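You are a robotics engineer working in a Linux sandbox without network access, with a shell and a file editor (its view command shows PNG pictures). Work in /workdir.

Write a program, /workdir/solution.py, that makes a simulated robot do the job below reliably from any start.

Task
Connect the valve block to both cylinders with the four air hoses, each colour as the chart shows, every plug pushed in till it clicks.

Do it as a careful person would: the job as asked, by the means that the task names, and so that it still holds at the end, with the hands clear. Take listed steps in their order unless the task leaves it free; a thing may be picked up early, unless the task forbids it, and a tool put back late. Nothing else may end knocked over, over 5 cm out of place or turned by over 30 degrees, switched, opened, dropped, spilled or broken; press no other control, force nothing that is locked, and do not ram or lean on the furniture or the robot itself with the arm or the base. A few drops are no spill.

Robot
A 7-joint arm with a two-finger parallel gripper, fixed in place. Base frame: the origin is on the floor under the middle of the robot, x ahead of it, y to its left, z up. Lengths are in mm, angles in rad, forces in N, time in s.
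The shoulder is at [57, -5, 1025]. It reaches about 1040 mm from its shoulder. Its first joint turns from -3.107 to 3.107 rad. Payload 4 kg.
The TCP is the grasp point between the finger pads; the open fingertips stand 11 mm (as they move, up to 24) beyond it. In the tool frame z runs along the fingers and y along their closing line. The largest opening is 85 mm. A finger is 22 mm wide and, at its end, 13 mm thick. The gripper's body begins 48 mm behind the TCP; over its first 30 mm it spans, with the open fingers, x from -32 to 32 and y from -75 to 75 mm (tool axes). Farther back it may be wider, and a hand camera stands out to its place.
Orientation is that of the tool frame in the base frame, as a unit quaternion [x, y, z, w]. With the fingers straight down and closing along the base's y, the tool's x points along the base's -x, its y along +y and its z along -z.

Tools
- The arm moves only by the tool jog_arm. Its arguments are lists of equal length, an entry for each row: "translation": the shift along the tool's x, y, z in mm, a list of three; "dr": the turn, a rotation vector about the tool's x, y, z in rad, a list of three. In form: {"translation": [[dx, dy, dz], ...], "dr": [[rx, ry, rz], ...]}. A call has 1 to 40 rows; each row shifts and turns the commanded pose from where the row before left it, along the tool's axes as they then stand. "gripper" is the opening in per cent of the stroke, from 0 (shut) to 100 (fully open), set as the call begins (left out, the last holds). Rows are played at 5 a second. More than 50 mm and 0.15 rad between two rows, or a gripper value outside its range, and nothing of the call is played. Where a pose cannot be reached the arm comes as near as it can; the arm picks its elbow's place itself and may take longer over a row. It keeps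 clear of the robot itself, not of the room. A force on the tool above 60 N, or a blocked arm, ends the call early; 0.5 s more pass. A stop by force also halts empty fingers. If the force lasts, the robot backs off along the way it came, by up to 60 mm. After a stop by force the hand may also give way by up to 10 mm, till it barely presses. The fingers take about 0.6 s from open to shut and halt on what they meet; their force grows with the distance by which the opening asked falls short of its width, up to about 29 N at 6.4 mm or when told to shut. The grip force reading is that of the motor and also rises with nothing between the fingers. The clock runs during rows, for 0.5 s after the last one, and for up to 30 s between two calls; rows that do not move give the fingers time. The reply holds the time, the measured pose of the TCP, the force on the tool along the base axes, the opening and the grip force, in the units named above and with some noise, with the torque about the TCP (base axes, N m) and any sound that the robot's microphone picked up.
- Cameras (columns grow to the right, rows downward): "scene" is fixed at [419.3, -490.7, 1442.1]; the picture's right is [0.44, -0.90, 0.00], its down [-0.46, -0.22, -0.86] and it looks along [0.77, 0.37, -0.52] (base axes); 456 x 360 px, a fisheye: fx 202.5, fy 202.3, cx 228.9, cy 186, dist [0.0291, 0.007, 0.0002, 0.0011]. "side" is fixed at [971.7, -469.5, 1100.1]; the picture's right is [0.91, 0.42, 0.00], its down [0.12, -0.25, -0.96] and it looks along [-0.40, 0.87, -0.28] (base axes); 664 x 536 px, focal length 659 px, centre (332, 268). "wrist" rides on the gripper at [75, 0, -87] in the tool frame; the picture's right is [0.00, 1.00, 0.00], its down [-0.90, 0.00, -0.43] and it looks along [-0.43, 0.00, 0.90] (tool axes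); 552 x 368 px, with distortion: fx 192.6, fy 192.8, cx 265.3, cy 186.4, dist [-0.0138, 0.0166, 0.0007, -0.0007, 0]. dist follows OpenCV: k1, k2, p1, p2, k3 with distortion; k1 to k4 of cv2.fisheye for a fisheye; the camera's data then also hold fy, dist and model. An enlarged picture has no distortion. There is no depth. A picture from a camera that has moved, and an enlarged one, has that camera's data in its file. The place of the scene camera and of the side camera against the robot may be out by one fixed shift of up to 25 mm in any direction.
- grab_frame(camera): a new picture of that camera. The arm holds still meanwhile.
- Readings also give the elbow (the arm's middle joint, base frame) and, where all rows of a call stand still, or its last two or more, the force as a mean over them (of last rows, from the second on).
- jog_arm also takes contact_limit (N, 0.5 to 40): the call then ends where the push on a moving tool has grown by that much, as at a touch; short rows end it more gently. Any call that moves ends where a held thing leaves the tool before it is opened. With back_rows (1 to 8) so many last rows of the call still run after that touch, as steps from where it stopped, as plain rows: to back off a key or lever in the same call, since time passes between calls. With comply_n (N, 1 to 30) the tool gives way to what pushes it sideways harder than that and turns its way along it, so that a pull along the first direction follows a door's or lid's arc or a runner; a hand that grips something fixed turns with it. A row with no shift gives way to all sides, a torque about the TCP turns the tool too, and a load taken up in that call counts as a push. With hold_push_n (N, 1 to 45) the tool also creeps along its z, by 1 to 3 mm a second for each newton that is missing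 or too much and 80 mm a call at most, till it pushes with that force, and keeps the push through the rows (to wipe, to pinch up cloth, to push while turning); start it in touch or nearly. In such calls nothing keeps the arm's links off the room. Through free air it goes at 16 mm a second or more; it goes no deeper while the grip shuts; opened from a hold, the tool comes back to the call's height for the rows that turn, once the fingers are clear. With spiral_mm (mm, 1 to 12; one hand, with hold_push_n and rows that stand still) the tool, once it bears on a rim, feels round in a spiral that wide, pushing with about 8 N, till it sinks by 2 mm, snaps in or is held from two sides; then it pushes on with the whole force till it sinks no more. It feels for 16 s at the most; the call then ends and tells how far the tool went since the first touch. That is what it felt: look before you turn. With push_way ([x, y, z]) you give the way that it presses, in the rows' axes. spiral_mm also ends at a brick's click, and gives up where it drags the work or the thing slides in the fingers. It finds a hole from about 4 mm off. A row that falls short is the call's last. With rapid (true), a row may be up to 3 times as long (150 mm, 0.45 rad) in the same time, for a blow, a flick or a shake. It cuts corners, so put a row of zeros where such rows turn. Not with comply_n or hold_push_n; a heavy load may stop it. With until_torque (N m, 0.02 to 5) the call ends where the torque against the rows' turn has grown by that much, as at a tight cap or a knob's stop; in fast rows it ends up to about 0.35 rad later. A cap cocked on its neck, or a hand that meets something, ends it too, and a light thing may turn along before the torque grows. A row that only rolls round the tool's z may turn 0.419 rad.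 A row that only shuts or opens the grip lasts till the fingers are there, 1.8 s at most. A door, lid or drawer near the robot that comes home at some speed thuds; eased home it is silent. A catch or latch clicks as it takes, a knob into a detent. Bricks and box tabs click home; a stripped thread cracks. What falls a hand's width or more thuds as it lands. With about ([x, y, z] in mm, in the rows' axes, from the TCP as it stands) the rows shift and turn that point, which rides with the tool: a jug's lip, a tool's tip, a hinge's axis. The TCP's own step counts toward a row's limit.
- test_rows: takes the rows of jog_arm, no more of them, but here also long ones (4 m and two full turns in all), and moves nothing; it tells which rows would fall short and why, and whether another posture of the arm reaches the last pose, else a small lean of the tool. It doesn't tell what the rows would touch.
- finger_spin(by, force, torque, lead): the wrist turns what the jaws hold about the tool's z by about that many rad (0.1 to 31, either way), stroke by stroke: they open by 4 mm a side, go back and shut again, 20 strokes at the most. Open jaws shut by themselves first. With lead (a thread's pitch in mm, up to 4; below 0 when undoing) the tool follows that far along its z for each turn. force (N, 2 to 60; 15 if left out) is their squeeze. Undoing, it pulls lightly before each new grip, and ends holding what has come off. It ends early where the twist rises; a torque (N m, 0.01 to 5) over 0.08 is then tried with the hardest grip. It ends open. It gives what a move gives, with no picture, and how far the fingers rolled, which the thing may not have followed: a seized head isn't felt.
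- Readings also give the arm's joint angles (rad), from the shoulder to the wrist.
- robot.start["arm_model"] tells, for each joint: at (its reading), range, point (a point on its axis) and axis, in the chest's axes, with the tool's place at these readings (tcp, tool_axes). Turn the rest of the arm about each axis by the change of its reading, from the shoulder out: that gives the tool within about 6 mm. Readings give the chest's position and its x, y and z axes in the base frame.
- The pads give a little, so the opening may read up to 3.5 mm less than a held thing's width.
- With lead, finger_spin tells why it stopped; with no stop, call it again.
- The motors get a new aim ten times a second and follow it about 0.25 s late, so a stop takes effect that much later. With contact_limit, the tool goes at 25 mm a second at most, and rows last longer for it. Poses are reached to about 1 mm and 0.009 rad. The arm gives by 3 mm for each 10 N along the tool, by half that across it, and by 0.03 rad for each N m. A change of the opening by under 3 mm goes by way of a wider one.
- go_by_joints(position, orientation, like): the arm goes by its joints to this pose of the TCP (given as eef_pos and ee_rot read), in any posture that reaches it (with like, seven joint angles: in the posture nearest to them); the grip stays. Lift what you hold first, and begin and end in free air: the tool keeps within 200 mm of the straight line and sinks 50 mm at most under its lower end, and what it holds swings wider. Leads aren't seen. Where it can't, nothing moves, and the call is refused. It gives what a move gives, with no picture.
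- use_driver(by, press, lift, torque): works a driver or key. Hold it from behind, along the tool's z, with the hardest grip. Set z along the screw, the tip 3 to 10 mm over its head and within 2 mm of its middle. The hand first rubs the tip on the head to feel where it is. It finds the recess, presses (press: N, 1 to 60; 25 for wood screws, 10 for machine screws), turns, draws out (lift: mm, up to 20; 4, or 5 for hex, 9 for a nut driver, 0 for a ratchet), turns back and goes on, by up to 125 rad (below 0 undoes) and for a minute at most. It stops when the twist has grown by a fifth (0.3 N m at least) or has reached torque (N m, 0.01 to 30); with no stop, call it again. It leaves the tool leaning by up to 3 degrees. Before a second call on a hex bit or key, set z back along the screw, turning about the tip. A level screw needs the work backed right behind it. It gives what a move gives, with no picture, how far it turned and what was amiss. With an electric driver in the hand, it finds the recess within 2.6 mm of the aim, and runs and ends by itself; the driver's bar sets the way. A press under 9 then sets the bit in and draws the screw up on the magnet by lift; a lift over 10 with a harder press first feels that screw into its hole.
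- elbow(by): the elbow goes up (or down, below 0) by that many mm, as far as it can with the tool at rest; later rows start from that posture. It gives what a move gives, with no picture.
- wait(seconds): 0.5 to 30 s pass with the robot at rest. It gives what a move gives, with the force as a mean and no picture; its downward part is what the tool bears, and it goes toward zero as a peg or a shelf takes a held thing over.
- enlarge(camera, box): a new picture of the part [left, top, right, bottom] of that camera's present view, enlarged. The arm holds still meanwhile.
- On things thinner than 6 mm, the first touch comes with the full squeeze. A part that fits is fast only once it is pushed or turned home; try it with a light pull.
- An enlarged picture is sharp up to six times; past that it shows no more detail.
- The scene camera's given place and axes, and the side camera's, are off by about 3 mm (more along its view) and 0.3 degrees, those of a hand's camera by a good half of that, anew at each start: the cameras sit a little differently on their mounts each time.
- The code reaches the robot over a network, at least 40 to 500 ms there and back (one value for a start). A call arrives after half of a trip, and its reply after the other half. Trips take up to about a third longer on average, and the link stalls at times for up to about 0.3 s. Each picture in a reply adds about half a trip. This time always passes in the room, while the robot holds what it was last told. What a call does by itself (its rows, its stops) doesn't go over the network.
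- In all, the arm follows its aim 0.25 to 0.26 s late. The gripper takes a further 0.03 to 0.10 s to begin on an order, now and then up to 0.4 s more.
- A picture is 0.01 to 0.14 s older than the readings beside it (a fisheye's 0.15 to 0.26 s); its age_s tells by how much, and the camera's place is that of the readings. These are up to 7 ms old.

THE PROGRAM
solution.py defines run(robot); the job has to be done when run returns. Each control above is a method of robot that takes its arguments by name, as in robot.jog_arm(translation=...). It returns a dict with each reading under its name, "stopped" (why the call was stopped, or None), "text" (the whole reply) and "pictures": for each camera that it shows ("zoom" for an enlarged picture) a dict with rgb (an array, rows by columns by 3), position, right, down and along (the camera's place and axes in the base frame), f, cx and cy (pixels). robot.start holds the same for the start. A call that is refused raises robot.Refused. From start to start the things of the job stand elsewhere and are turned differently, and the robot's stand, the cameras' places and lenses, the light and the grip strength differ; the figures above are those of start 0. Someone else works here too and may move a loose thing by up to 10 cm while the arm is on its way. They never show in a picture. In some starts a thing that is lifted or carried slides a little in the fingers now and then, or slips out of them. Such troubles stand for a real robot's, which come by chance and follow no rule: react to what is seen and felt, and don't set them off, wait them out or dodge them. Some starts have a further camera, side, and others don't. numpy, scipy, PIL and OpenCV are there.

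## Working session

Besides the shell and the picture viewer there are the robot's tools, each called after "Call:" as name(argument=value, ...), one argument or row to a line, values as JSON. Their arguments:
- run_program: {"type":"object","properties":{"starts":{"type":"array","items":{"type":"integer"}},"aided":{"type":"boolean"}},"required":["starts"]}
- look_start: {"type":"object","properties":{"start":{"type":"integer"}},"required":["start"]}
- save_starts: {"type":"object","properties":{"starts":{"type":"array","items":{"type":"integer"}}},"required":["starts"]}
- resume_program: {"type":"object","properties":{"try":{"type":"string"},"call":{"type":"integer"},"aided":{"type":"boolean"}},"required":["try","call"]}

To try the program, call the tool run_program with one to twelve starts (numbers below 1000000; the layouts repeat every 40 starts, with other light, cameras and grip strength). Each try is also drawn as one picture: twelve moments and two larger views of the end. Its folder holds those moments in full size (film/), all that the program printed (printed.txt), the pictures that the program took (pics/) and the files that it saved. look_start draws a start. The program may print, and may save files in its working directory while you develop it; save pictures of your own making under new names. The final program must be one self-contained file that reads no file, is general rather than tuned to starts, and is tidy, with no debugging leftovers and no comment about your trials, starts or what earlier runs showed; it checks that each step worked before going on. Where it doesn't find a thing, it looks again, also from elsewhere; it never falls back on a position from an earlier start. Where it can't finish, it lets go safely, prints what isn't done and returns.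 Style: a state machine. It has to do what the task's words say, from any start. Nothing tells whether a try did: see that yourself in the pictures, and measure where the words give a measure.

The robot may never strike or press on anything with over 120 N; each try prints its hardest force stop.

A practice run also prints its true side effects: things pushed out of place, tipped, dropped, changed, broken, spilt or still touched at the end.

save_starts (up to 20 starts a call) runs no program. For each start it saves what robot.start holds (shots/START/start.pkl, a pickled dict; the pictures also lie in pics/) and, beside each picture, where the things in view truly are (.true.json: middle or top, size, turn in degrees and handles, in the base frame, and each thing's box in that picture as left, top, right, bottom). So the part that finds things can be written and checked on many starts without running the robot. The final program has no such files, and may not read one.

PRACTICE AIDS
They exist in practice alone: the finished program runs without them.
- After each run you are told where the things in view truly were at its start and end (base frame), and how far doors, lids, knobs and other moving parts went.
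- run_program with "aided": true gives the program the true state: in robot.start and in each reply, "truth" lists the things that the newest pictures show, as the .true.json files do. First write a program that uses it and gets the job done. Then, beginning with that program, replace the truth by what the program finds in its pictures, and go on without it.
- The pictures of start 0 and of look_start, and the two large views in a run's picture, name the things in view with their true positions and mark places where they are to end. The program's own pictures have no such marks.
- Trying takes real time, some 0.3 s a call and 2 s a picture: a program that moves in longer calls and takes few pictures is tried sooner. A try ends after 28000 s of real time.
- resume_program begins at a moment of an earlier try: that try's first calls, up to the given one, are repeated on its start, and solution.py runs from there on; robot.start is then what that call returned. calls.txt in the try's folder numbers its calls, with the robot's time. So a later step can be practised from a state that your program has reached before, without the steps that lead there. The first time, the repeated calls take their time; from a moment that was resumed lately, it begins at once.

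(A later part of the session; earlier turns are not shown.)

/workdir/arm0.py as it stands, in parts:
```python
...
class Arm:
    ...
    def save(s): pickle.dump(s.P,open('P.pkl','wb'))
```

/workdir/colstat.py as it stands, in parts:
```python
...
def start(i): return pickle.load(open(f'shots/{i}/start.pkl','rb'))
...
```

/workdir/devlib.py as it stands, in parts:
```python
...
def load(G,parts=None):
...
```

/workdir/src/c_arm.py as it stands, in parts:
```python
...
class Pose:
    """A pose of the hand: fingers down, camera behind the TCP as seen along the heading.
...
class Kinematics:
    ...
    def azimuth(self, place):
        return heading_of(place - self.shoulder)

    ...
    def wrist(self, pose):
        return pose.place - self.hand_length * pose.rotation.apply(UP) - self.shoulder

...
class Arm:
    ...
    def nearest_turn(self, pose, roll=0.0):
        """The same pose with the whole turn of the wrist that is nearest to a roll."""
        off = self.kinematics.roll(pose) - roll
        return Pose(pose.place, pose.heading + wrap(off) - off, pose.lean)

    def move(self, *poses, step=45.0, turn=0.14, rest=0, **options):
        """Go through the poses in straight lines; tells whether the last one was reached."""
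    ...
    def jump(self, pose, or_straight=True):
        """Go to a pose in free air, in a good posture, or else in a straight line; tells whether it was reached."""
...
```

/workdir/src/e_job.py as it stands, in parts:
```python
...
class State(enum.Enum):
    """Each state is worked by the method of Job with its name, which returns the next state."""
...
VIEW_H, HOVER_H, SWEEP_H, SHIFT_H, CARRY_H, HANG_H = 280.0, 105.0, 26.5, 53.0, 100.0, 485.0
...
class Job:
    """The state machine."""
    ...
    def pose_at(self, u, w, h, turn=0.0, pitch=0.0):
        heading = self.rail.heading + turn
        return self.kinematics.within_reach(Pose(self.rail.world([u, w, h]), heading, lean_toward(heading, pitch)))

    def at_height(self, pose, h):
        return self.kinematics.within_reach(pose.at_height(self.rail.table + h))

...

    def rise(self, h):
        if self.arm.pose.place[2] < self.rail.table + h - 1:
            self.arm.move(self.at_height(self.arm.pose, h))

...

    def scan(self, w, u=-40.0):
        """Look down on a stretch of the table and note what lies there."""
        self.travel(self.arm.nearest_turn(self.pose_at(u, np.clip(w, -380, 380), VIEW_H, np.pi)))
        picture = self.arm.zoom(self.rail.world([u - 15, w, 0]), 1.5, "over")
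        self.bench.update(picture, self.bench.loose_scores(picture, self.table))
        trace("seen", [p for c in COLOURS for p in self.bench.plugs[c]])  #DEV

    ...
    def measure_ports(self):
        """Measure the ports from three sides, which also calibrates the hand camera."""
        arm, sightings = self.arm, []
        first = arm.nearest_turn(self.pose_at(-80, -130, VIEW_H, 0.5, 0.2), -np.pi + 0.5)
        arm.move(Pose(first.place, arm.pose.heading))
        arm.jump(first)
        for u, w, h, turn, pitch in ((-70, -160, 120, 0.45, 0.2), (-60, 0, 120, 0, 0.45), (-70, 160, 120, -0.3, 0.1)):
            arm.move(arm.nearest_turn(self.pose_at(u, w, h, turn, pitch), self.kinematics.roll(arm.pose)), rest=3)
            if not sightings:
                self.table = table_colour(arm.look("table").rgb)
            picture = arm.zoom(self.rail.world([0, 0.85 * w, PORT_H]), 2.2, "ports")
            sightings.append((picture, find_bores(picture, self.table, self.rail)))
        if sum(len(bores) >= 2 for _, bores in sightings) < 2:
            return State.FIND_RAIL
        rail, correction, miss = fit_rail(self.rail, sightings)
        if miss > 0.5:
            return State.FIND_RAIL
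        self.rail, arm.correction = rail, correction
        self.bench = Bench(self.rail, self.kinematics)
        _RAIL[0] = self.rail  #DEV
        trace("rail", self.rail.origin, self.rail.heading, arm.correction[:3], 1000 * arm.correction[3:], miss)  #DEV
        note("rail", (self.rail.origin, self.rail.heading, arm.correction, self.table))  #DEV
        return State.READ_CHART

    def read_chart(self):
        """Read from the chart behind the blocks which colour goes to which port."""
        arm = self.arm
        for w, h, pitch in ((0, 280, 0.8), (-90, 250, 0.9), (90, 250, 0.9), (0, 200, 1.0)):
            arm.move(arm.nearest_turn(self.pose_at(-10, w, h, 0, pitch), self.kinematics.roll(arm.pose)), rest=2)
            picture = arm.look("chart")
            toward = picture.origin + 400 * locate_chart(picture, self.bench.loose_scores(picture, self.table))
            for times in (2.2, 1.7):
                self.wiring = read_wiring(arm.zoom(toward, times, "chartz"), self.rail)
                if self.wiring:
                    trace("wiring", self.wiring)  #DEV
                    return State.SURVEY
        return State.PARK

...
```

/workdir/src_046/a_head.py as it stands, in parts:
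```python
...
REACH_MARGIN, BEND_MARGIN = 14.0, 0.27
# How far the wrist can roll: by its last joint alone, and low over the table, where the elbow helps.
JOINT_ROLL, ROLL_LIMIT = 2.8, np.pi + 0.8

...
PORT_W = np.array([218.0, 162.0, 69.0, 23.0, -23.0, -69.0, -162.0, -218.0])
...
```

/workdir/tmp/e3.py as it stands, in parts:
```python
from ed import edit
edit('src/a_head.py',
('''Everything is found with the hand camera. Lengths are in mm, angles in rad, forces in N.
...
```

View /workdir/runs/048_start1025/film.png

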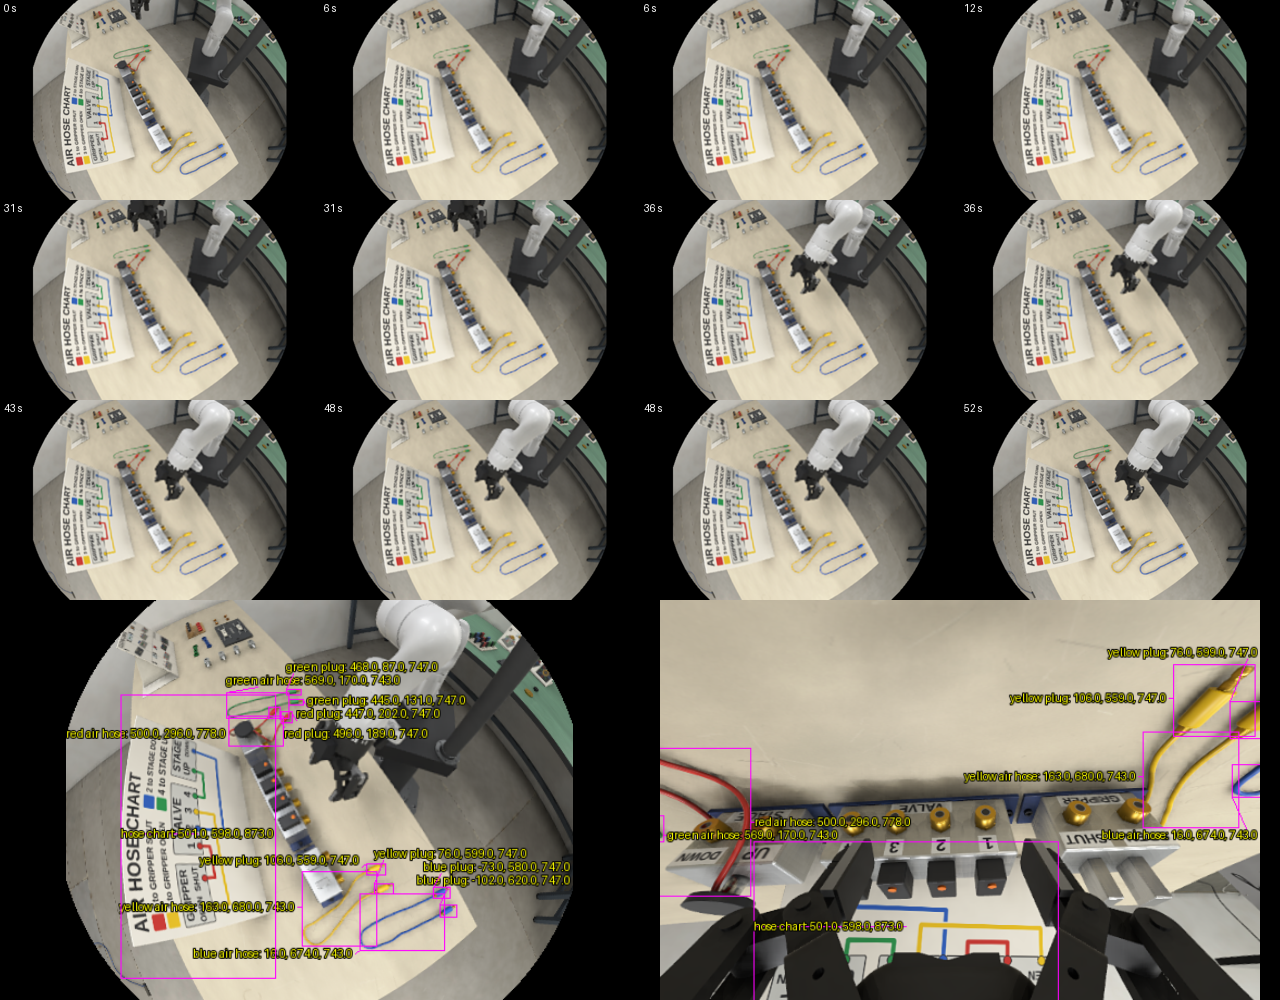

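```bash
cd /workdir; for s in 1013 1029; do echo == $s; grep -v bore runs/048_start$s/log.txt | cut -c1-330; done; cat runs/048_start1025/printed.txt; python3 - <<'E'
import pickle
d=pickle.load(open('/workdir/shots/0/start.pkl','rb'))
print(d['arm_model'])
E
```

```text
== 1013
== FIND_RAIL None None
  4 jump P([392.8 221.6 1128.8] 34 l0.40)  err[-0.4 -0.3 -0.1] F[-1.0 -0.3 -1.1] gap 85.2 q3 1.0 q7 2.81 
  5 move P([392.8 221.6 1128.8] 34 l0.40)  err[-0.3 -0.3 0.0] F[0.0 0.1 -0.2] gap 85.2 q3 1.0 q7 2.81 
pic 000_search
== MEASURE_PORTS None None
  10 move P([-80.0 -130.0 280.0] -12 l0.00)  err[-5.0 -20.2 18.2] F[0.6 0.3 -0.1] gap 85.2 q3 1.6 q7 2.33 out of reach, approached as far as the arm can: row 4 (row 4: joint 1 at its end (1 is at the shoulder); short by 28.0 mm and 0.07 rad)
  24 jump P([-80.0 -130.0 280.0] -331 l0.20)  err[0.6 -0.2 0.5] F[0.4 0.3 0.1] gap 85.2 q3 0.0 q7 -2.47 
  27 move P([-70.0 -160.0 120.0] -334 l0.20)  err[-1.7 -2.1 0.8] F[0.2 -0.3 -0.5] gap 85.2 q3 0.0 q7 -2.38 
pic 001_table
pic 002_ports
  30 move P([-60.0 0.0 120.0] -360 l0.45)  err[-4.0 -1.2 -0.9] F[-0.2 0.1 0.1] gap 85.2 q3 0.5 q7 -2.91 
pic 003_ports
  34 move P([-70.0 160.0 120.0] -377 l0.10)  err[6.8 -7.3 0.2] F[0.1 0.4 -0.8] gap 85.2 q3 1.9 q7 -3.06 out of reach, approached as far as the arm can: row 5 (row 5: joint 7 at its end (1 is at the shoulder); short by 11.0 mm and 0.035 rad)
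pic 004_ports
rail [368.1 479.9 739.9] 0.79 [0.3 -2.9 -1.2] [0.6 0.9 -0.8] 0.03
== READ_CHART None None
  37 move P([-10.0 -0.0 280.0] -360 l0.80)  err[2.4 -1.4 2.0] F[0.2 -0.4 0.3] gap 85.2 q3 2.2 q7 -2.21 
pic 005_chart
pic 006_chartz
wiring {'yellow': (0, 4), 'red': (1, 2), 'green': (5, 6), 'blue': (3, 7)}
== SURVEY None None
  41 move P([-40.0 -330.0 280.0] -345 l0.00)  err[5.6 -0.7 0.1] F[-0.9 -0.2 -0.4] gap 85.2 q3 1.5 q7 -1.90 
  48 jump P([-40.0 -330.0 280.0] -180 l0.00)  err[-0.3 0.1 0.4] F[0.4 0.1 -0.2] gap 85.2 q3 0.0 q7 0.39 
  50 move P([-40.0 -330.0 280.0] -180 l0.00) {'gripper': 100} err[-0.3 0.2 0.2] F[0.2 -0.1 0.1] gap 85.2 q3 0.0 q7 0.39 
pic 007_over
seen (red([-137.2 -178.2 7.5] h-158 s0 m0.09) red([-120.7 -224.4 7.5] h-158 s0 m0.14) green([7.9 -382.0 7.5] h157 s0 m0.09) green([-12.4 -426.4 7.5] h157 s0 m0.09))
  55 move P([-40.0 330.0 280.0] -180 l0.12) {'gripper': 100} err[-2.4 0.1 0.2] F[-0.1 0.6 0.2] gap 85.2 q3 -0.1 q7 -0.73 
pic 008_over
seen (yellow([-136.2 212.7 7.5] h172 s0 m0.06) yellow([-140.2 162.1 7.5] h180 s0 m0.06) red([-137.2 -178.2 7.5] h-158 s0 m0.09) red([-120.7 -224.4 7.5] h-158 s0 m0.14) green([7.9 -382.0 7.5] h157 s0 m0.09) green([-12.4 -426.4 7.5] h157 s0 m0.09) blue([-20.6 416.7 7.5] h157 s0 m0.07) blue([-40.0 371.1 7.5] h150 s0 m0.08))
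== CHOOSE None None
== 1029
== FIND_RAIL None None
  6 jump P([317.8 305.7 1100.0] 50 l0.40)  err[-0.4 -0.3 0.2] F[0.9 -0.1 0.4] gap 84.9 q3 0.8 q7 3.00 
  7 move P([317.8 305.7 1100.0] 50 l0.40)  err[-0.5 -0.1 0.0] F[0.2 0.1 -0.2] gap 84.9 q3 0.8 q7 3.00 
pic 000_search
== MEASURE_PORTS None None
  10 move P([-80.0 -130.0 280.0] 5 l0.00)  err[-6.5 -0.1 3.5] F[0.4 -0.4 -0.4] gap 84.9 q3 1.6 q7 2.67 out of reach, approached as far as the arm can: row 4 (row 4: joint 1 at its end (1 is at the shoulder); short by 8.0 mm and 0.017 rad)
  25 jump P([-80.0 -130.0 280.0] -331 l0.20)  err[0.2 -0.1 0.4] F[-0.8 -0.1 0.0] gap 84.9 q3 0.0 q7 -2.39 
  27 move P([-70.0 -160.0 120.0] -334 l0.20)  err[-0.4 -0.9 -1.8] F[0.1 -0.3 -0.7] gap 84.9 q3 0.0 q7 -2.27 
pic 001_table
pic 002_ports
  30 move P([-60.0 0.0 120.0] -360 l0.45)  err[-0.5 -0.8 0.1] F[0.2 0.3 0.1] gap 84.9 q3 0.4 q7 -2.79 
pic 003_ports
  32 move P([-70.0 160.0 120.0] -377 l0.10)  err[0.6 1.2 -0.4] F[-0.1 0.3 0.3] gap 84.9 q3 1.6 q7 -3.06 
pic 004_ports
rail [401.8 445.8 739.9] 0.79 [1.4 -1.7 -3.1] [1.4 -1.2 -1.6] 0.02
== READ_CHART None None
  35 move P([-10.0 -0.0 280.0] -360 l0.80)  err[0.1 1.0 -0.1] F[-0.4 -0.4 0.1] gap 84.9 q3 1.9 q7 -2.01 
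pic 005_chart
pic 006_chartz
wiring {'yellow': (0, 4), 'red': (1, 2), 'green': (5, 6), 'blue': (3, 7)}
== SURVEY None None
  38 move P([-40.0 -330.0 280.0] -350 l0.00)  err[-1.4 1.3 2.0] F[0.0 0.0 0.3] gap 84.9 q3 1.5 q7 -1.96 
  47 jump P([-40.0 -330.0 280.0] -180 l0.00)  err[-0.0 0.5 0.4] F[-0.6 0.1 -0.5] gap 84.9 q3 0.0 q7 0.47 
  48 move P([-40.0 -330.0 280.0] -180 l0.00) {'gripper': 100} err[-0.1 0.6 0.4] F[0.4 -0.1 0.1] gap 84.9 q3 0.0 q7 0.47 
pic 007_over
seen (red([-30.6 -418.5 7.5] h-173 s0 m0.09) red([-37.9 -368.3 7.5] h-173 s0 m0.16) green([-171.0 -322.4 7.5] h165 s0 m0.27) green([-182.7 -370.4 7.5] h165 s0 m0.28))
  52 move P([-40.0 330.0 280.0] -180 l0.02) {'gripper': 100} err[0.3 0.6 1.5] F[0.2 0.2 0.5] gap 84.9 q3 -0.1 q7 -0.68 
pic 008_over
seen (yellow([-131.7 320.1 7.5] h165 s0 m0.12) yellow([-118.5 368.3 7.5] h165 s0 m0.13) red([-30.6 -418.5 7.5] h-173 s0 m0.09) red([-37.9 -368.3 7.5] h-173 s0 m0.16) green([-171.0 -322.4 7.5] h165 s0 m0.27) green([-182.7 -370.4 7.5] h165 s0 m0.28) blue([-57.3 417.6 7.5] h-165 s0 m0.16) blue([-48.0 368.3 7.5] h-173 s0 m0.37))
== CHOOSE None None
Not done: no hose is connected, since the chart could not be read.
{'at': [-0.55868, 0.42028, -1.17164, 1.4577, 0.38624, 1.51617, 2.5405], 'range': [[-3.05433, 3.05433], [-2.19911, 2.19911], [-3.05433, 3.05433], [0.03491, 2.53073], [-3.05433, 3.05433], [-2.04204, 2.04204], [-3.05433, 3.05433]], 'point': [[60.0, 0.0, -128.4], [57.1, -4.6, 0.0], [126.6, -55.5, 192.1], [196.1, -96.0, 386.5], [364.5, 26.7, 377.5], [451.6, 86.7, 371.8], [451.5, 86.8, 204.3]], 'axis': [[0.0, 0.0, 1.0], [0.53, 0.848, 0.0], [-0.346, 0.2163, -0.913], [-0.5072, 0.7755, 0.376], [-0.8233, -0.565, 0.0546], [-0.5659, 0.8245, -0.0001], [-0.0001, 0.0001, 1.0]], 'slides': [False, False, False, False, False, False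, False], 'tcp': [451.5, 86.8, 62.3], 'tool_axes': [[-1.0, -0.0003, -0.0001], [-0.0003, 1.0, -0.0001], [0.0001, -0.0001, -1.0]]}
```

```bash
cd /workdir; ls runs/*/log.txt | wc -l; grep -c "robot's body" runs/*/log.txt | grep -v ":0"; echo; for f in $(grep -l "robot's body" runs/0[2-4]*/log.txt | grep -v 1025); do echo "== $f"; awk '/^==/{s=$2} /robot.s body/{print s, substr($0,1,260)}' $f | head -4; done
```

```text
173
runs/040_start10/log.txt:1
runs/040_start15/log.txt:3
runs/040_start5/log.txt:1
runs/041_start17/log.txt:3
runs/041_start2/log.txt:1
runs/044_start147/log.txt:1
runs/045_start147/log.txt:1
runs/047_start147/log.txt:2
runs/047_start213/log.txt:3
runs/047_start221/log.txt:3
runs/048_start1025/log.txt:6

== runs/040_start10/log.txt
CARRY   386 move P([-275.0 122.6 10.0] -270 l0.02) {'contact_limit': 7} err[1.4 -0.2 18.4] F[-0.4 -0.2 -0.2] gap 14.7 q3 0.1 q7 -1.67 out of reach, approached as far as the arm can: row 28 (row 28: the arm would meet the robot's body; short by 7.0 mm and 0.0 rad)
== runs/040_start15/log.txt
CARRY   1252 move P([-275.0 138.3 10.0] -450 l0.18) {'contact_limit': 7} err[23.9 -57.0 98.7] F[-0.4 -0.5 -0.1] gap 14.7 q3 2.4 q7 -3.06 out of reach, approached as far as the arm can: row 26 (row 26: the arm would meet the robot's body; short by 15.0 mm and 0.017 r
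CARRY   1255 move P([-250.9 81.4 130.0] -445 l0.12)  err[-0.1 -0.1 -21.3] F[0.2 -0.6 -0.6] gap 40.4 q3 2.4 q7 -3.06 out of reach, approached as far as the arm can: row 1 (row 1: the arm would meet the robot's body; short by 22.0 mm and 0.0 rad)
CHOOSE   1256 move P([-251.0 81.3 200.0] -445 l0.12)  err[0.0 0.1 -91.3] F[1.1 -0.2 -0.9] gap 40.4 q3 2.4 q7 -3.06 out of reach, approached as far as the arm can: row 1 (row 1: the arm would meet the robot's body; short by 31.0 mm and 0.0 rad)
== runs/040_start5/log.txt
CARRY   899 move P([-275.0 64.5 10.0] -90 l0.04) {'contact_limit': 7} err[0.0 1.2 19.3] F[0.1 -0.6 -0.7] gap 15.0 q3 -0.2 q7 0.74 out of reach, approached as far as the arm can: row 33 (row 33: the arm would meet the robot's body; short by 9.0 mm and 0.0 rad)
== runs/041_start17/log.txt
CARRY   2116 move P([-275.0 134.6 10.0] -450 l0.28) {'contact_limit': 7} err[11.5 -20.7 101.4] F[-0.1 -0.8 0.2] gap 14.9 q3 2.3 q7 -3.06 out of reach, approached as far as the arm can: row 30 (row 30: the arm would meet the robot's body; short by 10.0 mm and 0.017 r
CARRY   2119 move P([-263.5 113.8 130.0] -447 l0.22)  err[0.4 -0.2 -17.4] F[-0.1 -0.1 -0.1] gap 40.0 q3 2.3 q7 -3.06 out of reach, approached as far as the arm can: row 1 (row 1: the arm would meet the robot's body; short by 17.0 mm and 0.0 rad)
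CHOOSE   2120 move P([-263.1 113.6 200.0] -447 l0.22)  err[0.0 0.0 -87.5] F[0.4 0.4 0.0] gap 40.0 q3 2.3 q7 -3.06 out of reach, approached as far as the arm can: row 1 (row 1: the arm would meet the robot's body; short by 44.0 mm and 0.0 rad)
== runs/041_start2/log.txt
CARRY   883 move P([-275.0 155.9 10.0] -90 l0.04) {'contact_limit': 7} err[-0.7 -0.8 17.7] F[-0.6 -0.6 -0.8] gap 15.0 q3 -0.1 q7 0.78 out of reach, approached as far as the arm can: row 31 (row 31: the arm would meet the robot's body; short by 6.0 mm and 0.0 rad)
== runs/044_start147/log.txt
FIND_RAIL   18 move P([-143.2 272.6 1100.0] 127 l0.00)  err[165.0 -45.0 -0.5] F[0.0 0.8 0.1] gap 85.1 q3 -2.4 q7 2.81 out of reach, approached as far as the arm can: row 9 (row 9: the arm would meet the robot's body; short by 6.0 mm and 0.017 rad)
== runs/045_start147/log.txt
FIND_RAIL   18 move P([-143.2 272.6 1100.0] 127 l0.00)  err[165.1 -45.5 -0.6] F[0.1 0.8 0.1] gap 85.1 q3 -2.4 q7 2.81 out of reach, approached as far as the arm can: row 9 (row 9: the arm would meet the robot's body; short by 6.0 mm and 0.017 rad)
== runs/047_start147/log.txt
   16 move P([-179.1 320.7 1100.0] 127 l0.40)  err[121.2 42.5 1.2] F[0.7 0.5 -0.8] gap 85.1 q3 0.6 q7 3.02 out of reach, approached as far as the arm can: row 3 (row 3: the arm would meet the robot's body; short by 9.0 mm and 0.017 rad)
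   62 move P([-208.9 360.8 1100.0] 127 l0.00)  err[241.7 -152.1 -0.3] F[0.3 1.2 0.4] gap 85.1 q3 -2.6 q7 2.64 out of reach, approached as far as the arm can: row 13 (row 13: the arm would meet the robot's body; short by 23.0 mm and 0.07 rad)
== runs/047_start213/log.txt
   13 move P([-97.3 367.8 1125.0] 113 l0.40)  err[41.4 -8.1 -0.5] F[0.0 -0.4 -0.2] gap 85.1 q3 0.4 q7 3.04 out of reach, approached as far as the arm can: row 11 (row 11: the arm would meet the robot's body; short by 5.0 mm and 0.017 rad)
   15 move P([-277.5 214.7 1125.0] 148 l0.40)  err[221.6 145.0 -0.5] F[-0.4 0.3 -0.9] gap 85.1 q3 0.4 q7 3.04 out of reach, approached as far as the arm can: row 1 (row 1: the arm would meet the robot's body; short by 38.0 mm and 0.105 rad)
   62 move P([-319.7 241.6 1125.0] 148 l0.00)  err[373.5 -74.9 -0.2] F[0.5 -0.6 0.5] gap 85.1 q3 -2.6 q7 2.62 out of reach, approached as far as the arm can: row 11 (row 11: the arm would meet the robot's body; short by 29.0 mm and 0.087 rad)
== runs/047_start221/log.txt
   14 move P([-171.0 326.6 1100.0] 125 l0.40)  err[169.6 3.1 1.1] F[0.4 0.7 -0.6] gap 85.0 q3 0.3 q7 3.01 out of reach, approached as far as the arm can: row 8 (row 8: the arm would meet the robot's body; short by 21.0 mm and 0.052 rad)
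   17 move P([-315.0 139.1 1100.0] 160 l0.40)  err[314.1 190.6 1.2] F[-0.3 0.7 0.3] gap 85.0 q3 0.3 q7 3.01 out of reach, approached as far as the arm can: row 1 (row 1: the arm would meet the robot's body; short by 33.0 mm and 0.105 rad)
   65 move P([-361.9 156.5 1100.0] 160 l0.00)  err[416.0 6.7 -2.6] F[0.4 -0.1 -0.7] gap 85.0 q3 -2.6 q7 2.65 out of reach, approached as far as the arm can: row 10 (row 10: the arm would meet the robot's body; short by 17.0 mm and 0.052 rad)
```

```bash
cd /workdir; sed -n 292,322p src/e_job.py; cat src/d_plan.py | sed -n 1,218p
```

```text
    def trace_hose(self):
        """Follow a hose whose plug doesn't show to where it ends."""
        colour, tether = self.colour, self.tether()
        if tether is not None:
            self.scan(PORT_W[tether])
        self.plug, self.port = self.bench.hidden_plug(colour, tether), self.open_ports(colour)[0]
        self.tries[colour] += 1 if self.plug else 4
        trace("end", self.plug)  #DEV
        if self.plug is None:
            return State.CHOOSE
        hangs = tether is not None and self.rail.local(self.plug.place)[0] < EDGE_U + 48
        return State.DRAW_IN if hangs else State.EXAMINE

    def draw_in(self):
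        """Draw an end that hangs over the edge back onto the table, with the hose running between the fingers.

        The fingers first keep to the edge, outside the loops of the connected hoses, so as not to hook one.
        """
        arm, rail, w0 = self.arm, self.rail, PORT_W[self.tether()]
        course = rail.local([place for place, _ in self.bench.course(self.colour, self.tether())])
        u = EDGE_U + FINGER_WIDTH / 2 + 3
        w = next((place for place in course if place[0] < u + 4), course[-1])[1]
        paths = {side: [(u, w), (u, w0 + side * max(200, side * (w - w0))), (LAY_U, w0 + side * 375)]
                 for side in (1, -1)}

        def cost(side):
            track = np.linspace(paths[side][:2], paths[side][1:], 12).reshape(-1, 2)
            places = rail.world([[*place, 0] for place in track])
            return (3 * np.mean(self.bench.distance_to_clutter(places, self.colour) < 25) - side * (w - w0) / 400
                    + 9 * (abs(paths[side][2][1]) > LANE_W) + self.sweeps[self.colour, side])


# ---------------------------------------------------------------- planning

HOLD_DEPTH, HOSE_WIDTH = 17.0, 4.5
# A plug is taken with its tip this much down in the fingers, since the hose's weight turns it up.
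PITCH = 0.1
FINGER_THICKNESS, FINGER_WIDTH = 13.0, 22.0
CHART_BOX = np.array([[150, -400, 0], [500, 400, 280]])
# The strip of table in front of the rail on which plugs are put down, and the table's edge.
LANE_U, LANE_W, EDGE_U = (-160.0, -50.0), 470.0, -238.0
# A hose's far plug is let down near LAY_U; it is then dragged to that part of its distance from the port.
LAY_U, DRAGGED_TO = -105.0, 0.6


@dataclass
class Grasp:
    """A way to take a plug. Only a direct one, on the sleeve with the camera behind it, lets it be plugged in."""
    pose: Pose
    gap: float
    width: float
    direct: bool
    cost: float


class Bench:
    """What is known about the table: the rail, the seated plugs, and where loose hoses were last seen."""

    def __init__(self, rail, kinematics):
        self.rail, self.kinematics = rail, kinematics
        self.seated = {}
        self.points = {colour: np.zeros((0, 3)) for colour in COLOURS}
        self.plugs = {colour: [] for colour in COLOURS}

    def obstacles(self):
        plugs = [[[-36, PORT_W[port] - 8, PORT_H - 8], [0, PORT_W[port] + 8, PORT_H + 8]] for port in self.seated]
        return np.concatenate([RAIL_BOXES, np.reshape(plugs, (-1, 2, 3))])

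    def room(self, pose, gap):
        """The distance between the hand and the nearest fixed thing."""
        points = self.rail.local(pose.place + pose.rotation.apply(hand_points(gap)))
        return clearance(points, np.concatenate([self.obstacles(), [CHART_BOX]]))

    def loose_scores(self, picture, table):
        free = ~self.rail.silhouette(picture, self.obstacles())
        return {colour: score * free for colour, score in colour_scores(picture.rgb, table).items()}

    def update(self, picture, scores):
        """Replace what is known about the part of the table that the picture shows."""
        rail = self.rail

        def shown(points, margin):
            u, w, _ = rail.local(points).T
            return picture.holds(picture.project(points), margin) & (u > EDGE_U - 32) & (u < 150) & (np.abs(w) < 640)

        for colour in COLOURS:
            pixels = np.argwhere(ndimage.median_filter(scores[colour], 3) > 0.5)[:, ::-1]
            points = picture.on_plane(pixels, rail.table + HOSE_WIDTH) if len(pixels) else np.zeros((0, 3))
            points = np.unique(np.round(points[shown(points, 0)]), axis=0)
            self.points[colour] = np.vstack([self.points[colour][~shown(self.points[colour], 0)], points])
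            spotted = spot_plugs(picture, scores, colour, rail.table + PLUG_RADIUS)
            fresh = [plug for plug in spotted if shown(plug.place, 10)]
            old = [plug for plug in self.plugs[colour] if not shown(plug.place, 10)
                   and all(np.linalg.norm(plug.place - other.place) > 15 for other in fresh)]
            self.plugs[colour] = sorted(fresh + old, key=lambda plug: plug.misfit)

    def forget(self, colour):
        self.points[colour], self.plugs[colour] = np.zeros((0, 3)), []

    def touching(self, one, other):
        """The places where two hoses come close."""
        if not len(self.points[one]) or not len(self.points[other]):
            return np.zeros((0, 3))
        return self.points[one][cKDTree(self.points[other]).query(self.points[one])[0] < 4]

    def clutter(self, plug):
        """Points of all that lies near a plug, but for the plug itself, and which of them are on other plugs."""
        points = np.vstack(list(self.points.values()))
        points = points[np.linalg.norm(points - plug.place, axis=1) < 260]
        points = points[~covered(points, plug, 2.5)]
        thick = np.zeros(len(points), bool)
        for other in itertools.chain(*self.plugs.values()):
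            if np.linalg.norm(other.place - plug.place) > 10:
                thick |= covered(points, other, 1.0)
        return points, thick

    def follow(self, colour, place, way):
        """Places along a hose, each with its direction there, from a place onward and across short gaps."""
        own, steps = self.points[colour], []
        place = np.append(place[:2], self.rail.table + HOSE_WIDTH)
        while len(steps) < 70:
            bits = (own[np.linalg.norm(own - place - reach * way, axis=1) < 3 + reach / 3] for reach in (7, 14, 21, 28))
            ahead = next((bit.mean(0) for bit in bits if len(bit) >= 6), None)
            if ahead is None:
                break
            own = own[np.linalg.norm(own - place, axis=1) > 6]
            way, place = unit((way + unit(ahead - place)) * [1, 1, 0]), ahead
            steps.append((place, way))
        return steps

    def course(self, colour, tether):
        """The visible course of a hose, from the port that holds it, if any."""
        own = self.points[colour]
        if not len(own):
            return []
        anchor = self.rail.world([-60, 0 if tether is None else PORT_W[tether], 0])
        first = own[np.linalg.norm(own - anchor, axis=1).argmin()]
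        return max((self.follow(colour, first, level(self.rail.heading + turn)) for turn in (np.pi, 2, -2, 0)), key=len)

    def hidden_plug(self, colour, tether):
        """A plug that doesn't show, taken to be where its hose ends; None if the hose doesn't show either."""
        course = self.course(colour, tether)
        if len(course) < 8:
            return None
        place, way = course[-1][0], unit(course[-1][0] - course[-6][0])
        return Plug(colour, place - 10 * way, way, hidden=True)

    def overlaid(self, plug):
        """Whether another hose lies on a plug's sleeve, so that the fingers would take both."""
        points = np.vstack([points for colour, points in self.points.items() if colour != plug.colour])
        along, across, _ = ((points - plug.place) @ frame_of(level(heading_of(plug.axis)))).T
        return np.sum((along > 1) & (along < SLEEVE_FRONT - 3) & (np.abs(across) < PLUG_RADIUS + 2)) > 15

    def holds_on(self, plug):
        """Places at which to take a plug, as (place, heading, width, cost): sleeve, nipple, or the hose behind."""
        heading, holds = heading_of(plug.axis), []
        if not plug.hidden:
            cost = 2.0 * self.overlaid(plug)
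            holds += [(plug.at(along), heading, 2 * PLUG_RADIUS, cost + 0.03 * abs(along)) for along in (0, 3, -3, -6)]
            holds.append((plug.at(PLUG_TIP), heading, 7.0, cost + 1.0))
        hose, first = self.follow(plug.colour, plug.at(PLUG_END), -level(heading)), 3 if plug.hidden else 1
        for k, (place, way) in enumerate(hose[first:first + 40:2]):
            holds.append((place - HOSE_WIDTH / 2 * UP, heading_of(-way), HOSE_WIDTH, 1.15 + 0.1 * k))
        return holds

    def grasps(self, plug):
        """All ways to take a plug, the best first."""
        points, thick = self.clutter(plug)
        grasps = []
        for place, heading, width, cost in self.holds_on(plug):
            along, across, _ = ((points - place) @ frame_of(level(heading))).T
            beside = (np.abs(along) < FINGER_WIDTH / 2 + 1) & (np.abs(across) > width / 2 + 2)
            plays, crowded = [], False
            for side in (1, -1):
                here = beside & (side * across > 0)
                free, free_of_plugs = (np.min(side * across[kind], initial=99) - width / 2
                                       for kind in (here, here & thick))
                if free < FINGER_THICKNESS + 3:
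                    cost += 2.0 if free_of_plugs > FINGER_THICKNESS + 3 else 6.0
                    crowded |= free < FINGER_THICKNESS - 2
                plays.append(np.clip((free - FINGER_THICKNESS) / 2, 2.0, 7.0))
            gap = width + sum(plays)
            middle = place + (plays[0] - plays[1]) / 2 * level(heading + np.pi / 2)
            for turn, pitch, extra in ((0, PITCH, 0), (0, -0.04, 0.15), (np.pi, 0, 0.1)):
                head_on = width == 2 * PLUG_RADIUS and not turn
                wish = lean_toward(heading, head_on * np.clip(np.arcsin(plug.axis[2]) + pitch, 0, 0.4))
                pose = self.kinematics.within_reach(Pose(middle + HOLD_DEPTH * UP, heading + turn, wish))
                forced = np.linalg.norm(pose.lean - wish)
                lowest = self.rail.table + PLUG_RADIUS + 8 * np.linalg.norm(pose.lean) + 4 * forced
                pose.place = np.append(middle[:2], max(middle[2], lowest) - 0.7 * (width < 2 * PLUG_RADIUS))
                pose = pose.shifted(-HOLD_DEPTH * pose.rotation.apply(UP))
                direct, room = head_on and not crowded and forced < 0.03, self.room(pose, gap)
                if room > 1.5:
                    grasps.append(Grasp(pose, gap, width, direct, cost + extra + 0.6 * (not direct) + 2 * forced
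                                        + 0.02 * (7 - min(plays)) + 0.15 * max(7 - room, 0)))
        return sorted(grasps, key=lambda grasp: grasp.cost)

    def distance_to_clutter(self, places, but=None):
        points = np.vstack([[[0, 0, 0]]] + [points for colour, points in self.points.items() if colour != but])
        return cKDTree(points[:, :2]).query(np.asarray(places)[..., :2])[0]

    def free_place(self, plug, hand, tether):
        """The hand's pose that puts a held plug down nearby, where it can be taken directly.

        tether is the port that holds the hose's other end, if any.
        """
        rail, points = self.rail, self.clutter(plug)[0]
        along, across, _ = ((points - plug.place) @ frame_of(plug.axis)).T
        tree = cKDTree(np.vstack([[0, 0], points[(along > 0) | (along < -90) | (np.abs(across) > 6)][:, :2]]))
        options, turns = [], (0, 0.5, -0.5, 1, -1, 1.5, -1.5)
        for du, dw, turn in itertools.product(range(-200, 141, 20), range(-200, 201, 20), turns):
            place, heading = plug.place + rail.axes @ [du, dw, 0], heading_of(plug.axis) + turn
            u, w, _ = rail.local(place)
            if LANE_U[0] < u < LANE_U[1] + 50 * (abs(w) > 300) and abs(w) < LANE_W:
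                near = tree.query([(place + s * level(heading))[:2] for s in (-10, 5, 25)])[0].min()
                slack = 370 - np.linalg.norm(place - rail.ports[tether]) if tether is not None else 0
                cost = np.hypot(du, dw) / 60 + abs(turn) + max(32 - near, 0) / 3 + max(-slack, 0) / 10
                options.append((cost, place, turn))
        for _, place, turn in sorted(options, key=lambda option: option[0]):
            place[2] = rail.table + PLUG_RADIUS
            again = Pose(place + HOLD_DEPTH * UP, heading_of(plug.axis) + turn)
            spin = Rotation.from_rotvec(turn * UP)
            pose = Pose(place + spin.apply(hand.place - plug.place), hand.heading + turn, spin.apply(hand.lean))
            if (self.kinematics.stretch(again) < -25 and self.kinematics.stretch(pose) < 0
                    and abs(self.kinematics.roll(pose)) < ROLL_LIMIT
                    and self.room(again, 30) > 14 and self.room(pose, 30) > 4):
                return pose
        return None

    def landing(self, colour, port, side, wiring):
        """Where the far plug is to touch down while the near one goes to a port, as (cost, place, where it ends up)."""
        loops = [PORT_W[list(ports)] for ports in wiring.values() if all(p in self.seated for p in ports)]
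        strands = np.ravel([0.7 * loop + 0.3 * loop.mean() for loop in loops])
        options = []
        for off, distance in itertools.product((0, 20, -20), range(380, 259, -20)):
            first, last = PORT_W[port] + side * distance * np.array([1, DRAGGED_TO])
            place, end = self.rail.world([[LAY_U + off, first, PLUG_RADIUS], [LAY_U + off, last, PLUG_RADIUS]])
            cost = (380 - distance + abs(off)) / 200 + np.sum(np.maximum(80 - np.abs(strands - last), 0)) / 25
            cost += np.maximum(70 - self.distance_to_clutter([place, end], colour), 0) @ [0.02, 0.05]
            cost += max(abs(first) - LANE_W + 20, 0) / 10 + max(self.kinematics.stretch(Pose(end, 0)) + 60, 0) / 10
            options.append((cost, place, end))
        return min(options, key=lambda option: option[0])


def covered(points, plug, margin):
    """Which points of the table lie under a plug as seen from above."""
    along, across, _ = ((points - plug.place) @ frame_of(level(heading_of(plug.axis)))).T
    radius = np.where((along > -9 - 2 * margin) & (along < SLEEVE_FRONT + 2 * margin), PLUG_RADIUS, 4.5)
    return (along > PLUG_END - margin) & (along < PLUG_TIP + 2 * margin) & (np.abs(across) < radius + margin)
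```

```bash
cd /workdir; ls runs/048_start1025/film; cat runs/048_start1025/pics/000_scene.json | head -c 700; echo; cat runs/048_start1025/pics/000_side.json | head -c 500; python3 - <<'E'
from PIL import Image
import glob
f=sorted(glob.glob('/workdir/runs/048_start1025/film/*'))
a=Image.open('/workdir/runs/048_start1025/pics/000_side.png'); b=Image.open(f[-3]); print(a.size,b.size,f[-3])
b=b.resize((int(b.width*a.height/b.height),a.height))
o=Image.new('RGB',(a.width+b.width,a.height)); o.paste(a,(0,0)); o.paste(b,(a.width,0)); o.save('/workdir/tmp/a.png')
E
```

```text
00_0s.png
01_6s.png
02_6s.png
03_12s.png
04_31s.png
05_31s.png
06_36s.png
07_36s.png
08_43s.png
09_48s.png
10_48s.png
11_52s.png
{"position": [222.3, 642.1, 1271.4], "right": [-0.9607, -0.2774, 0.0], "down": [-0.2618, 0.9066, -0.331], "along": [0.0918, -0.318, -0.9436], "f": 202.5, "cx": 228.9, "cy": 186.0, "fy": 202.3, "dist": [0.0291, 0.007, 0.0002, 0.0011], "model": "fisheye", "age_s": 0.196}
{"position": [-556.9, 769.2, 1067.8], "right": [-0.3416, -0.9398, 0.0], "down": [-0.2456, 0.0893, -0.9653], "along": [0.9072, -0.3297, -0.2613], "f": 624.0, "cx": 332.0, "cy": 268.0, "age_s": 0.121}(664, 536) (640, 400) /workdir/runs/048_start1025/film/09_48s.png
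```

View /workdir/tmp/a.png

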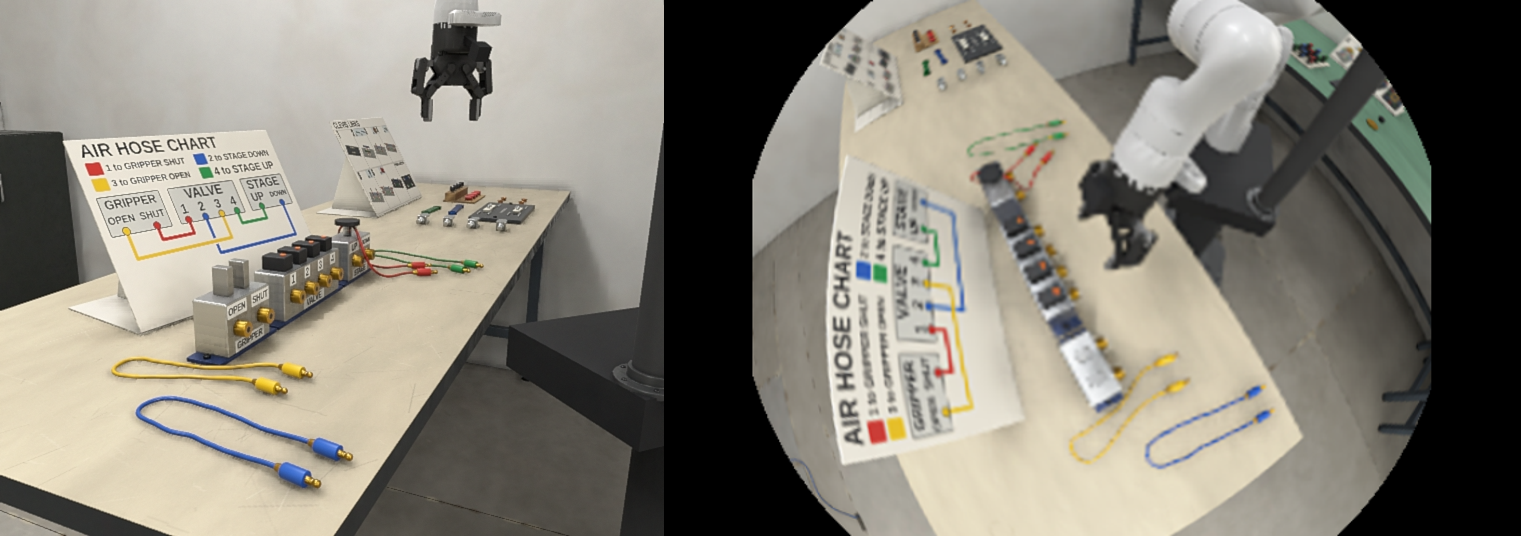

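```bash
cd /workdir; cp -r src src_048; python3 - <<'E'
import re
p='src/e_job.py'; s=open(p).read()
old=s[s.index("    def rise(self, h):"):s.index("    def scan(self, w, u=-40.0):")]
new='''    def unwound(self, pose):
        """The pose with the wrist turned back so far that the elbow can stay up."""
        roll = self.kinematics.roll(pose)
        return Pose(pose.place, pose.heading - roll + np.clip(roll, -EASY_ROLL, EASY_ROLL))

    def rise(self, h):
        """Take the empty hand up to a height; if the elbow is in the way, turn the wrist back first."""
        arm = self.arm
        if arm.pose.place[2] < self.rail.table + h - 1 and not arm.move(self.at_height(arm.pose, h)):
            arm.move(self.unwound(arm.pose), turn=0.07, contact_limit=5)
            arm.move(self.at_height(arm.pose, h))

    def travel(self, pose):
        """Take the empty hand to a pose high over the table, and get the elbow up on the way."""
        arm, roll = self.arm, self.kinematics.roll
        self.rise(200)
        if abs(arm.reply["joint angles"][2]) > 0.5 or abs(roll(arm.pose) - roll(pose)) > EASY_ROLL:
            kept = np.clip(roll(arm.pose), -EASY_ROLL, EASY_ROLL)
            arm.move(Pose(pose.place, pose.heading - roll(pose) + kept, pose.lean))
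            arm.jump(pose)
        return arm.move(arm.nearest_turn(pose, roll(pose)), rest=2, gripper=100)

    def face(self, pose):
        """Take the empty hand to a pose to look from; if the arm falls short, with the other turn of the wrist."""
        arm, roll = self.arm, self.kinematics.roll
        pose = arm.nearest_turn(pose, roll(arm.pose))
        if not arm.move(pose, rest=3):
            pose = arm.nearest_turn(pose, -roll(pose))
            self.travel(self.at_height(self.unwound(pose), VIEW_H))
            arm.move(pose, rest=3)

'''
s=s.replace(old,new)
s=s.replace("arm.move(arm.nearest_turn(self.pose_at(u, w, h, turn, pitch), self.kinematics.roll(arm.pose)), rest=3)","self.face(self.pose_at(u, w, h, turn, pitch))")
s=s.replace("arm.move(arm.nearest_turn(self.pose_at(-10, w, h, 0, pitch), self.kinematics.roll(arm.pose)), rest=2)","self.face(self.pose_at(-10, w, h, 0, pitch))")
open(p,'w').write(s)
p='src/a_head.py'; s=open(p).read()
s=s.replace('''# How far the wrist can roll: by its last joint alone, and low over the table, where the elbow helps.
JOINT_ROLL, ROLL_LIMIT = 2.8, np.pi + 0.8''','''# How far the wrist can roll: with ease, by its last joint alone, and low over the table, where the elbow helps.
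EASY_ROLL, JOINT_ROLL, ROLL_LIMIT = 2.5, 2.8, np.pi + 0.8''')
open(p,'w').write(s)
E
cat > hook_pole.py <<'E'

def _choose(job):
    arm=job.arm; roll=job.kinematics.roll
    print('EARLY',job.wiring, 'rail',job.rail.origin.round(),round(job.rail.heading,2),'az',round(job.kinematics.azimuth(job.rail.origin),2))
    for side in (-1,):
        job.travel(arm.nearest_turn(job.pose_at(-80,-130,VIEW_H,0.5),side*2.5))
        for u,h,pitch in ((-62,100,0.0),(-50,57,0.1),(-50,57,0.35)):
            for port in (5,4,3,2,1,0):
                pose=arm.nearest_turn(job.pose_at(u-25,PORT_W[port],h+15,0,pitch),side*np.pi)
                if abs(roll(pose))>ROLL_LIMIT: continue
                ok=arm.move(job.at_height(pose,max(h,110)),pose,contact_limit=5)
                print(port,h,pitch,'roll %.2f'%roll(pose),ok,np.round(arm.reply['elbow']),[l for l in arm.reply['text'].split('\n') if 'reach' in l])
                if not ok:
                    break
                arm.move(job.at_height(pose,max(h,110)))
            job.travel(arm.nearest_turn(job.pose_at(-80,-130,VIEW_H,0.5),side*2.5))
    return State.DONE
Job.choose=_choose
E
./build.sh hook_pole.py; python3 - <<'E'
import json,glob,numpy as np
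# layouts with the rail far to the left
import pickle
for k in range(40):
    try:
        t=json.load(open(glob.glob(f'/workdir/shots/{k}/pics/*scene.true.json')[0]))
    except Exception as e: print(k,e); continue
    if k==0: print(str(t)[:900])
E
```

```text
{'time_s': 0.0, 'things': [{'name': 'red air hose', 'centre': [706.0, 123.0, 743.0], 'corners': [[776.0, 175.0, 743.0], [748.0, 202.0, 742.0], [621.0, 52.0, 747.0], [664.0, 26.0, 747.0]], 'top_z': 747.0, 'box': [127, 243, 145, 279]}, {'name': 'red plug', 'centre': [609.0, 32.0, 747.0], 'size': [15.0, 15.0, 48.0], 'yaw': -31.0, 'tilt': 90, 'foot_top_z': [740.0, 755.0], 'box': [132, 277, 138, 288]}, {'name': 'red plug', 'centre': [652.0, 7.0, 747.0], 'size': [15.0, 15.0, 48.0], 'yaw': -31.0, 'tilt': 90, 'foot_top_z': [740.0, 755.0]}, {'name': 'blue air hose', 'centre': [234.0, 604.0, 743.0], 'corners': [[309.0, 656.0, 743.0], [128.0, 588.0, 747.0], [146.0, 542.0, 747.0], [322.0, 624.0, 743.0]], 'top_z': 747.0, 'box': [-4, 248, 41, 303]}, {'name': 'blue plug', 'centre': [106.0, 580.0, 747.0], 'size': [15.0, 15.0, 48.0], 'yaw': -68.0, 'tilt': 90, 'foot_top_z': [740.0, 755.0], 'box': [-1, 283
```

```bash
cd /workdir; sed -i 's/pose = arm.nearest_turn(pose, -roll(pose))/pose = arm.nearest_turn(pose, -0.5 * np.sign(roll(pose)))/' src/e_job.py; ./build.sh hook_pole.py; python3 - <<'E'
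import glob,re,numpy as np
seen={}
for f in sorted(glob.glob('/workdir/runs/*/log.txt')):
    k=int(re.search(r'start(\d+)',f).group(1))
    m=re.search(r'^rail \[(\S+) (\S+) (\S+)\] (\S+)',open(f).read(),re.M)
    if m: seen.setdefault(k%40,{})[k]=[float(x) for x in m.groups()]
rows=[]
for l,d in seen.items():
    x,y,z,h=list(d.values())[-1]; az=np.arctan2(y+5,x-57)
    rows.append((round(az,2),l,round(h,2),round(np.hypot(x-57,y+5)),[(k,round(v[0]),round(v[1]),v[3]) for k,v in d.items()][:3]))
for r in sorted(rows,reverse=True): print(r)
E
```

```text
(np.float64(1.03), 25, 0.78, 528, [(25, 333, 446, 0.79), (1025, 331, 446, 0.78)])
(np.float64(1.02), 33, 0.78, 527, [(33, 332, 445, 0.78)])
(np.float64(1.0), 13, 0.79, 576, [(13, 369, 480, 0.79), (53, 369, 480, 0.79), (1013, 368, 480, 0.79)])
(np.float64(0.92), 31, 0.79, 569, [(31, 402, 445, 0.78), (71, 403, 446, 0.79)])
(np.float64(0.92), 29, 0.79, 568, [(29, 402, 445, 0.79), (69, 403, 445, 0.78), (1029, 402, 446, 0.79)])
(np.float64(0.92), 26, 0.79, 568, [(26, 402, 445, 0.79), (66, 404, 445, 0.79), (146, 403, 446, 0.79)])
(np.float64(0.92), 12, 0.79, 568, [(12, 402, 445, 0.79), (52, 402, 446, 0.79)])
(np.float64(0.92), 1, 0.78, 567, [(1, 403, 446, 0.79), (41, 402, 445, 0.78)])
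(np.float64(0.91), 30, 0.79, 617, [(30, 439, 481, 0.79), (70, 437, 480, 0.79)])
(np.float64(0.91), 3, 0.78, 617, [(3, 439, 481, 0.79), (43, 436, 482, 0.78)])
(np.float64(0.83), 37, 0.79, 514, [(37, 403, 374, 0.79), (1037, 404, 374, 0.79)])
(np.float64(0.83), 27, 0.78, 563, [(27, 437, 410, 0.78), (67, 439, 410, 0.79), (147, 437, 410, 0.78)])
(np.float64(0.83), 18, 0.78, 565, [(18, 439, 411, 0.78), (58, 438, 410, 0.79), (1018, 438, 411, 0.78)])
(np.float64(0.83), 16, 0.79, 564, [(16, 438, 410, 0.79), (56, 437, 412, 0.79)])
(np.float64(0.83), 6, 0.79, 565, [(6, 439, 410, 0.79), (46, 439, 411, 0.79)])
(np.float64(0.83), 5, 0.79, 513, [(5, 402, 376, 0.79), (45, 403, 375, 0.78), (1005, 403, 374, 0.79)])
(np.float64(0.83), 4, 0.79, 513, [(4, 403, 374, 0.79)])
(np.float64(0.74), 23, 0.78, 514, [(23, 438, 341, 0.78), (1023, 437, 341, 0.78)])
(np.float64(0.74), 21, 0.78, 614, [(21, 508, 410, 0.79), (61, 510, 410, 0.79), (101, 508, 412, 0.78)])
(np.float64(0.73), 32, 0.79, 515, [(32, 440, 339, 0.79)])
(np.float64(0.73), 10, 0.79, 514, [(10, 437, 339, 0.79), (50, 438, 340, 0.79)])
(np.float64(0.73), 7, 0.78, 513, [(7, 438, 338, 0.78)])
(np.float64(0.66), 24, 0.79, 618, [(24, 544, 375, 0.79), (64, 543, 376, 0.79)])
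(np.float64(0.66), 0, 0.79, 619, [(0, 545, 374, 0.79), (40, 546, 374, 0.79)])
(np.float64(0.64), 2, 0.79, 518, [(2, 474, 303, 0.79)])
(np.float64(0.63), 38, 0.79, 518, [(38, 474, 302, 0.79)])
(np.float64(0.09), 22, -0.0, 395, [(22, 450, 31, -0.0), (1022, 450, 31, -0.0)])
(np.float64(0.08), 36, -0.0, 445, [(36, 500, 30, -0.0)])
(np.float64(0.08), 34, 0.0, 445, [(34, 501, 29, 0.0), (1034, 500, 30, 0.0)])
(np.float64(0.08), 20, 0.0, 395, [(20, 449, 30, 0.0), (60, 450, 28, 0.0)])
(np.float64(0.08), 11, -0.0, 444, [(11, 501, 31, -0.0), (51, 499, 31, -0.0)])
(np.float64(-0.03), 15, 0.0, 444, [(15, 499, -18, -0.0), (55, 499, -20, 0.0), (175, 501, -20, 0.0)])
(np.float64(-0.04), 8, 0.0, 443, [(8, 501, -20, 0.0), (48, 500, -22, 0.0)])
(np.float64(-0.14), 35, -0.0, 447, [(35, 500, -69, -0.0)])
(np.float64(-0.14), 17, -0.0, 448, [(17, 500, -72, 0.0), (57, 500, -69, -0.0)])
(np.float64(-0.15), 28, 0.0, 448, [(28, 500, -71, 0.0)])
(np.float64(-0.17), 39, 0.0, 398, [(39, 451, -71, 0.01), (1039, 449, -71, 0.0)])
(np.float64(-0.17), 9, 0.0, 398, [(9, 449, -70, 0.0), (49, 450, -71, 0.0)])
(np.float64(-0.26), 14, 0.0, 459, [(14, 501, -120, -0.0), (54, 501, -121, 0.0)])
(np.float64(-0.29), 19, 0.0, 411, [(19, 451, -122, 0.0)])
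```

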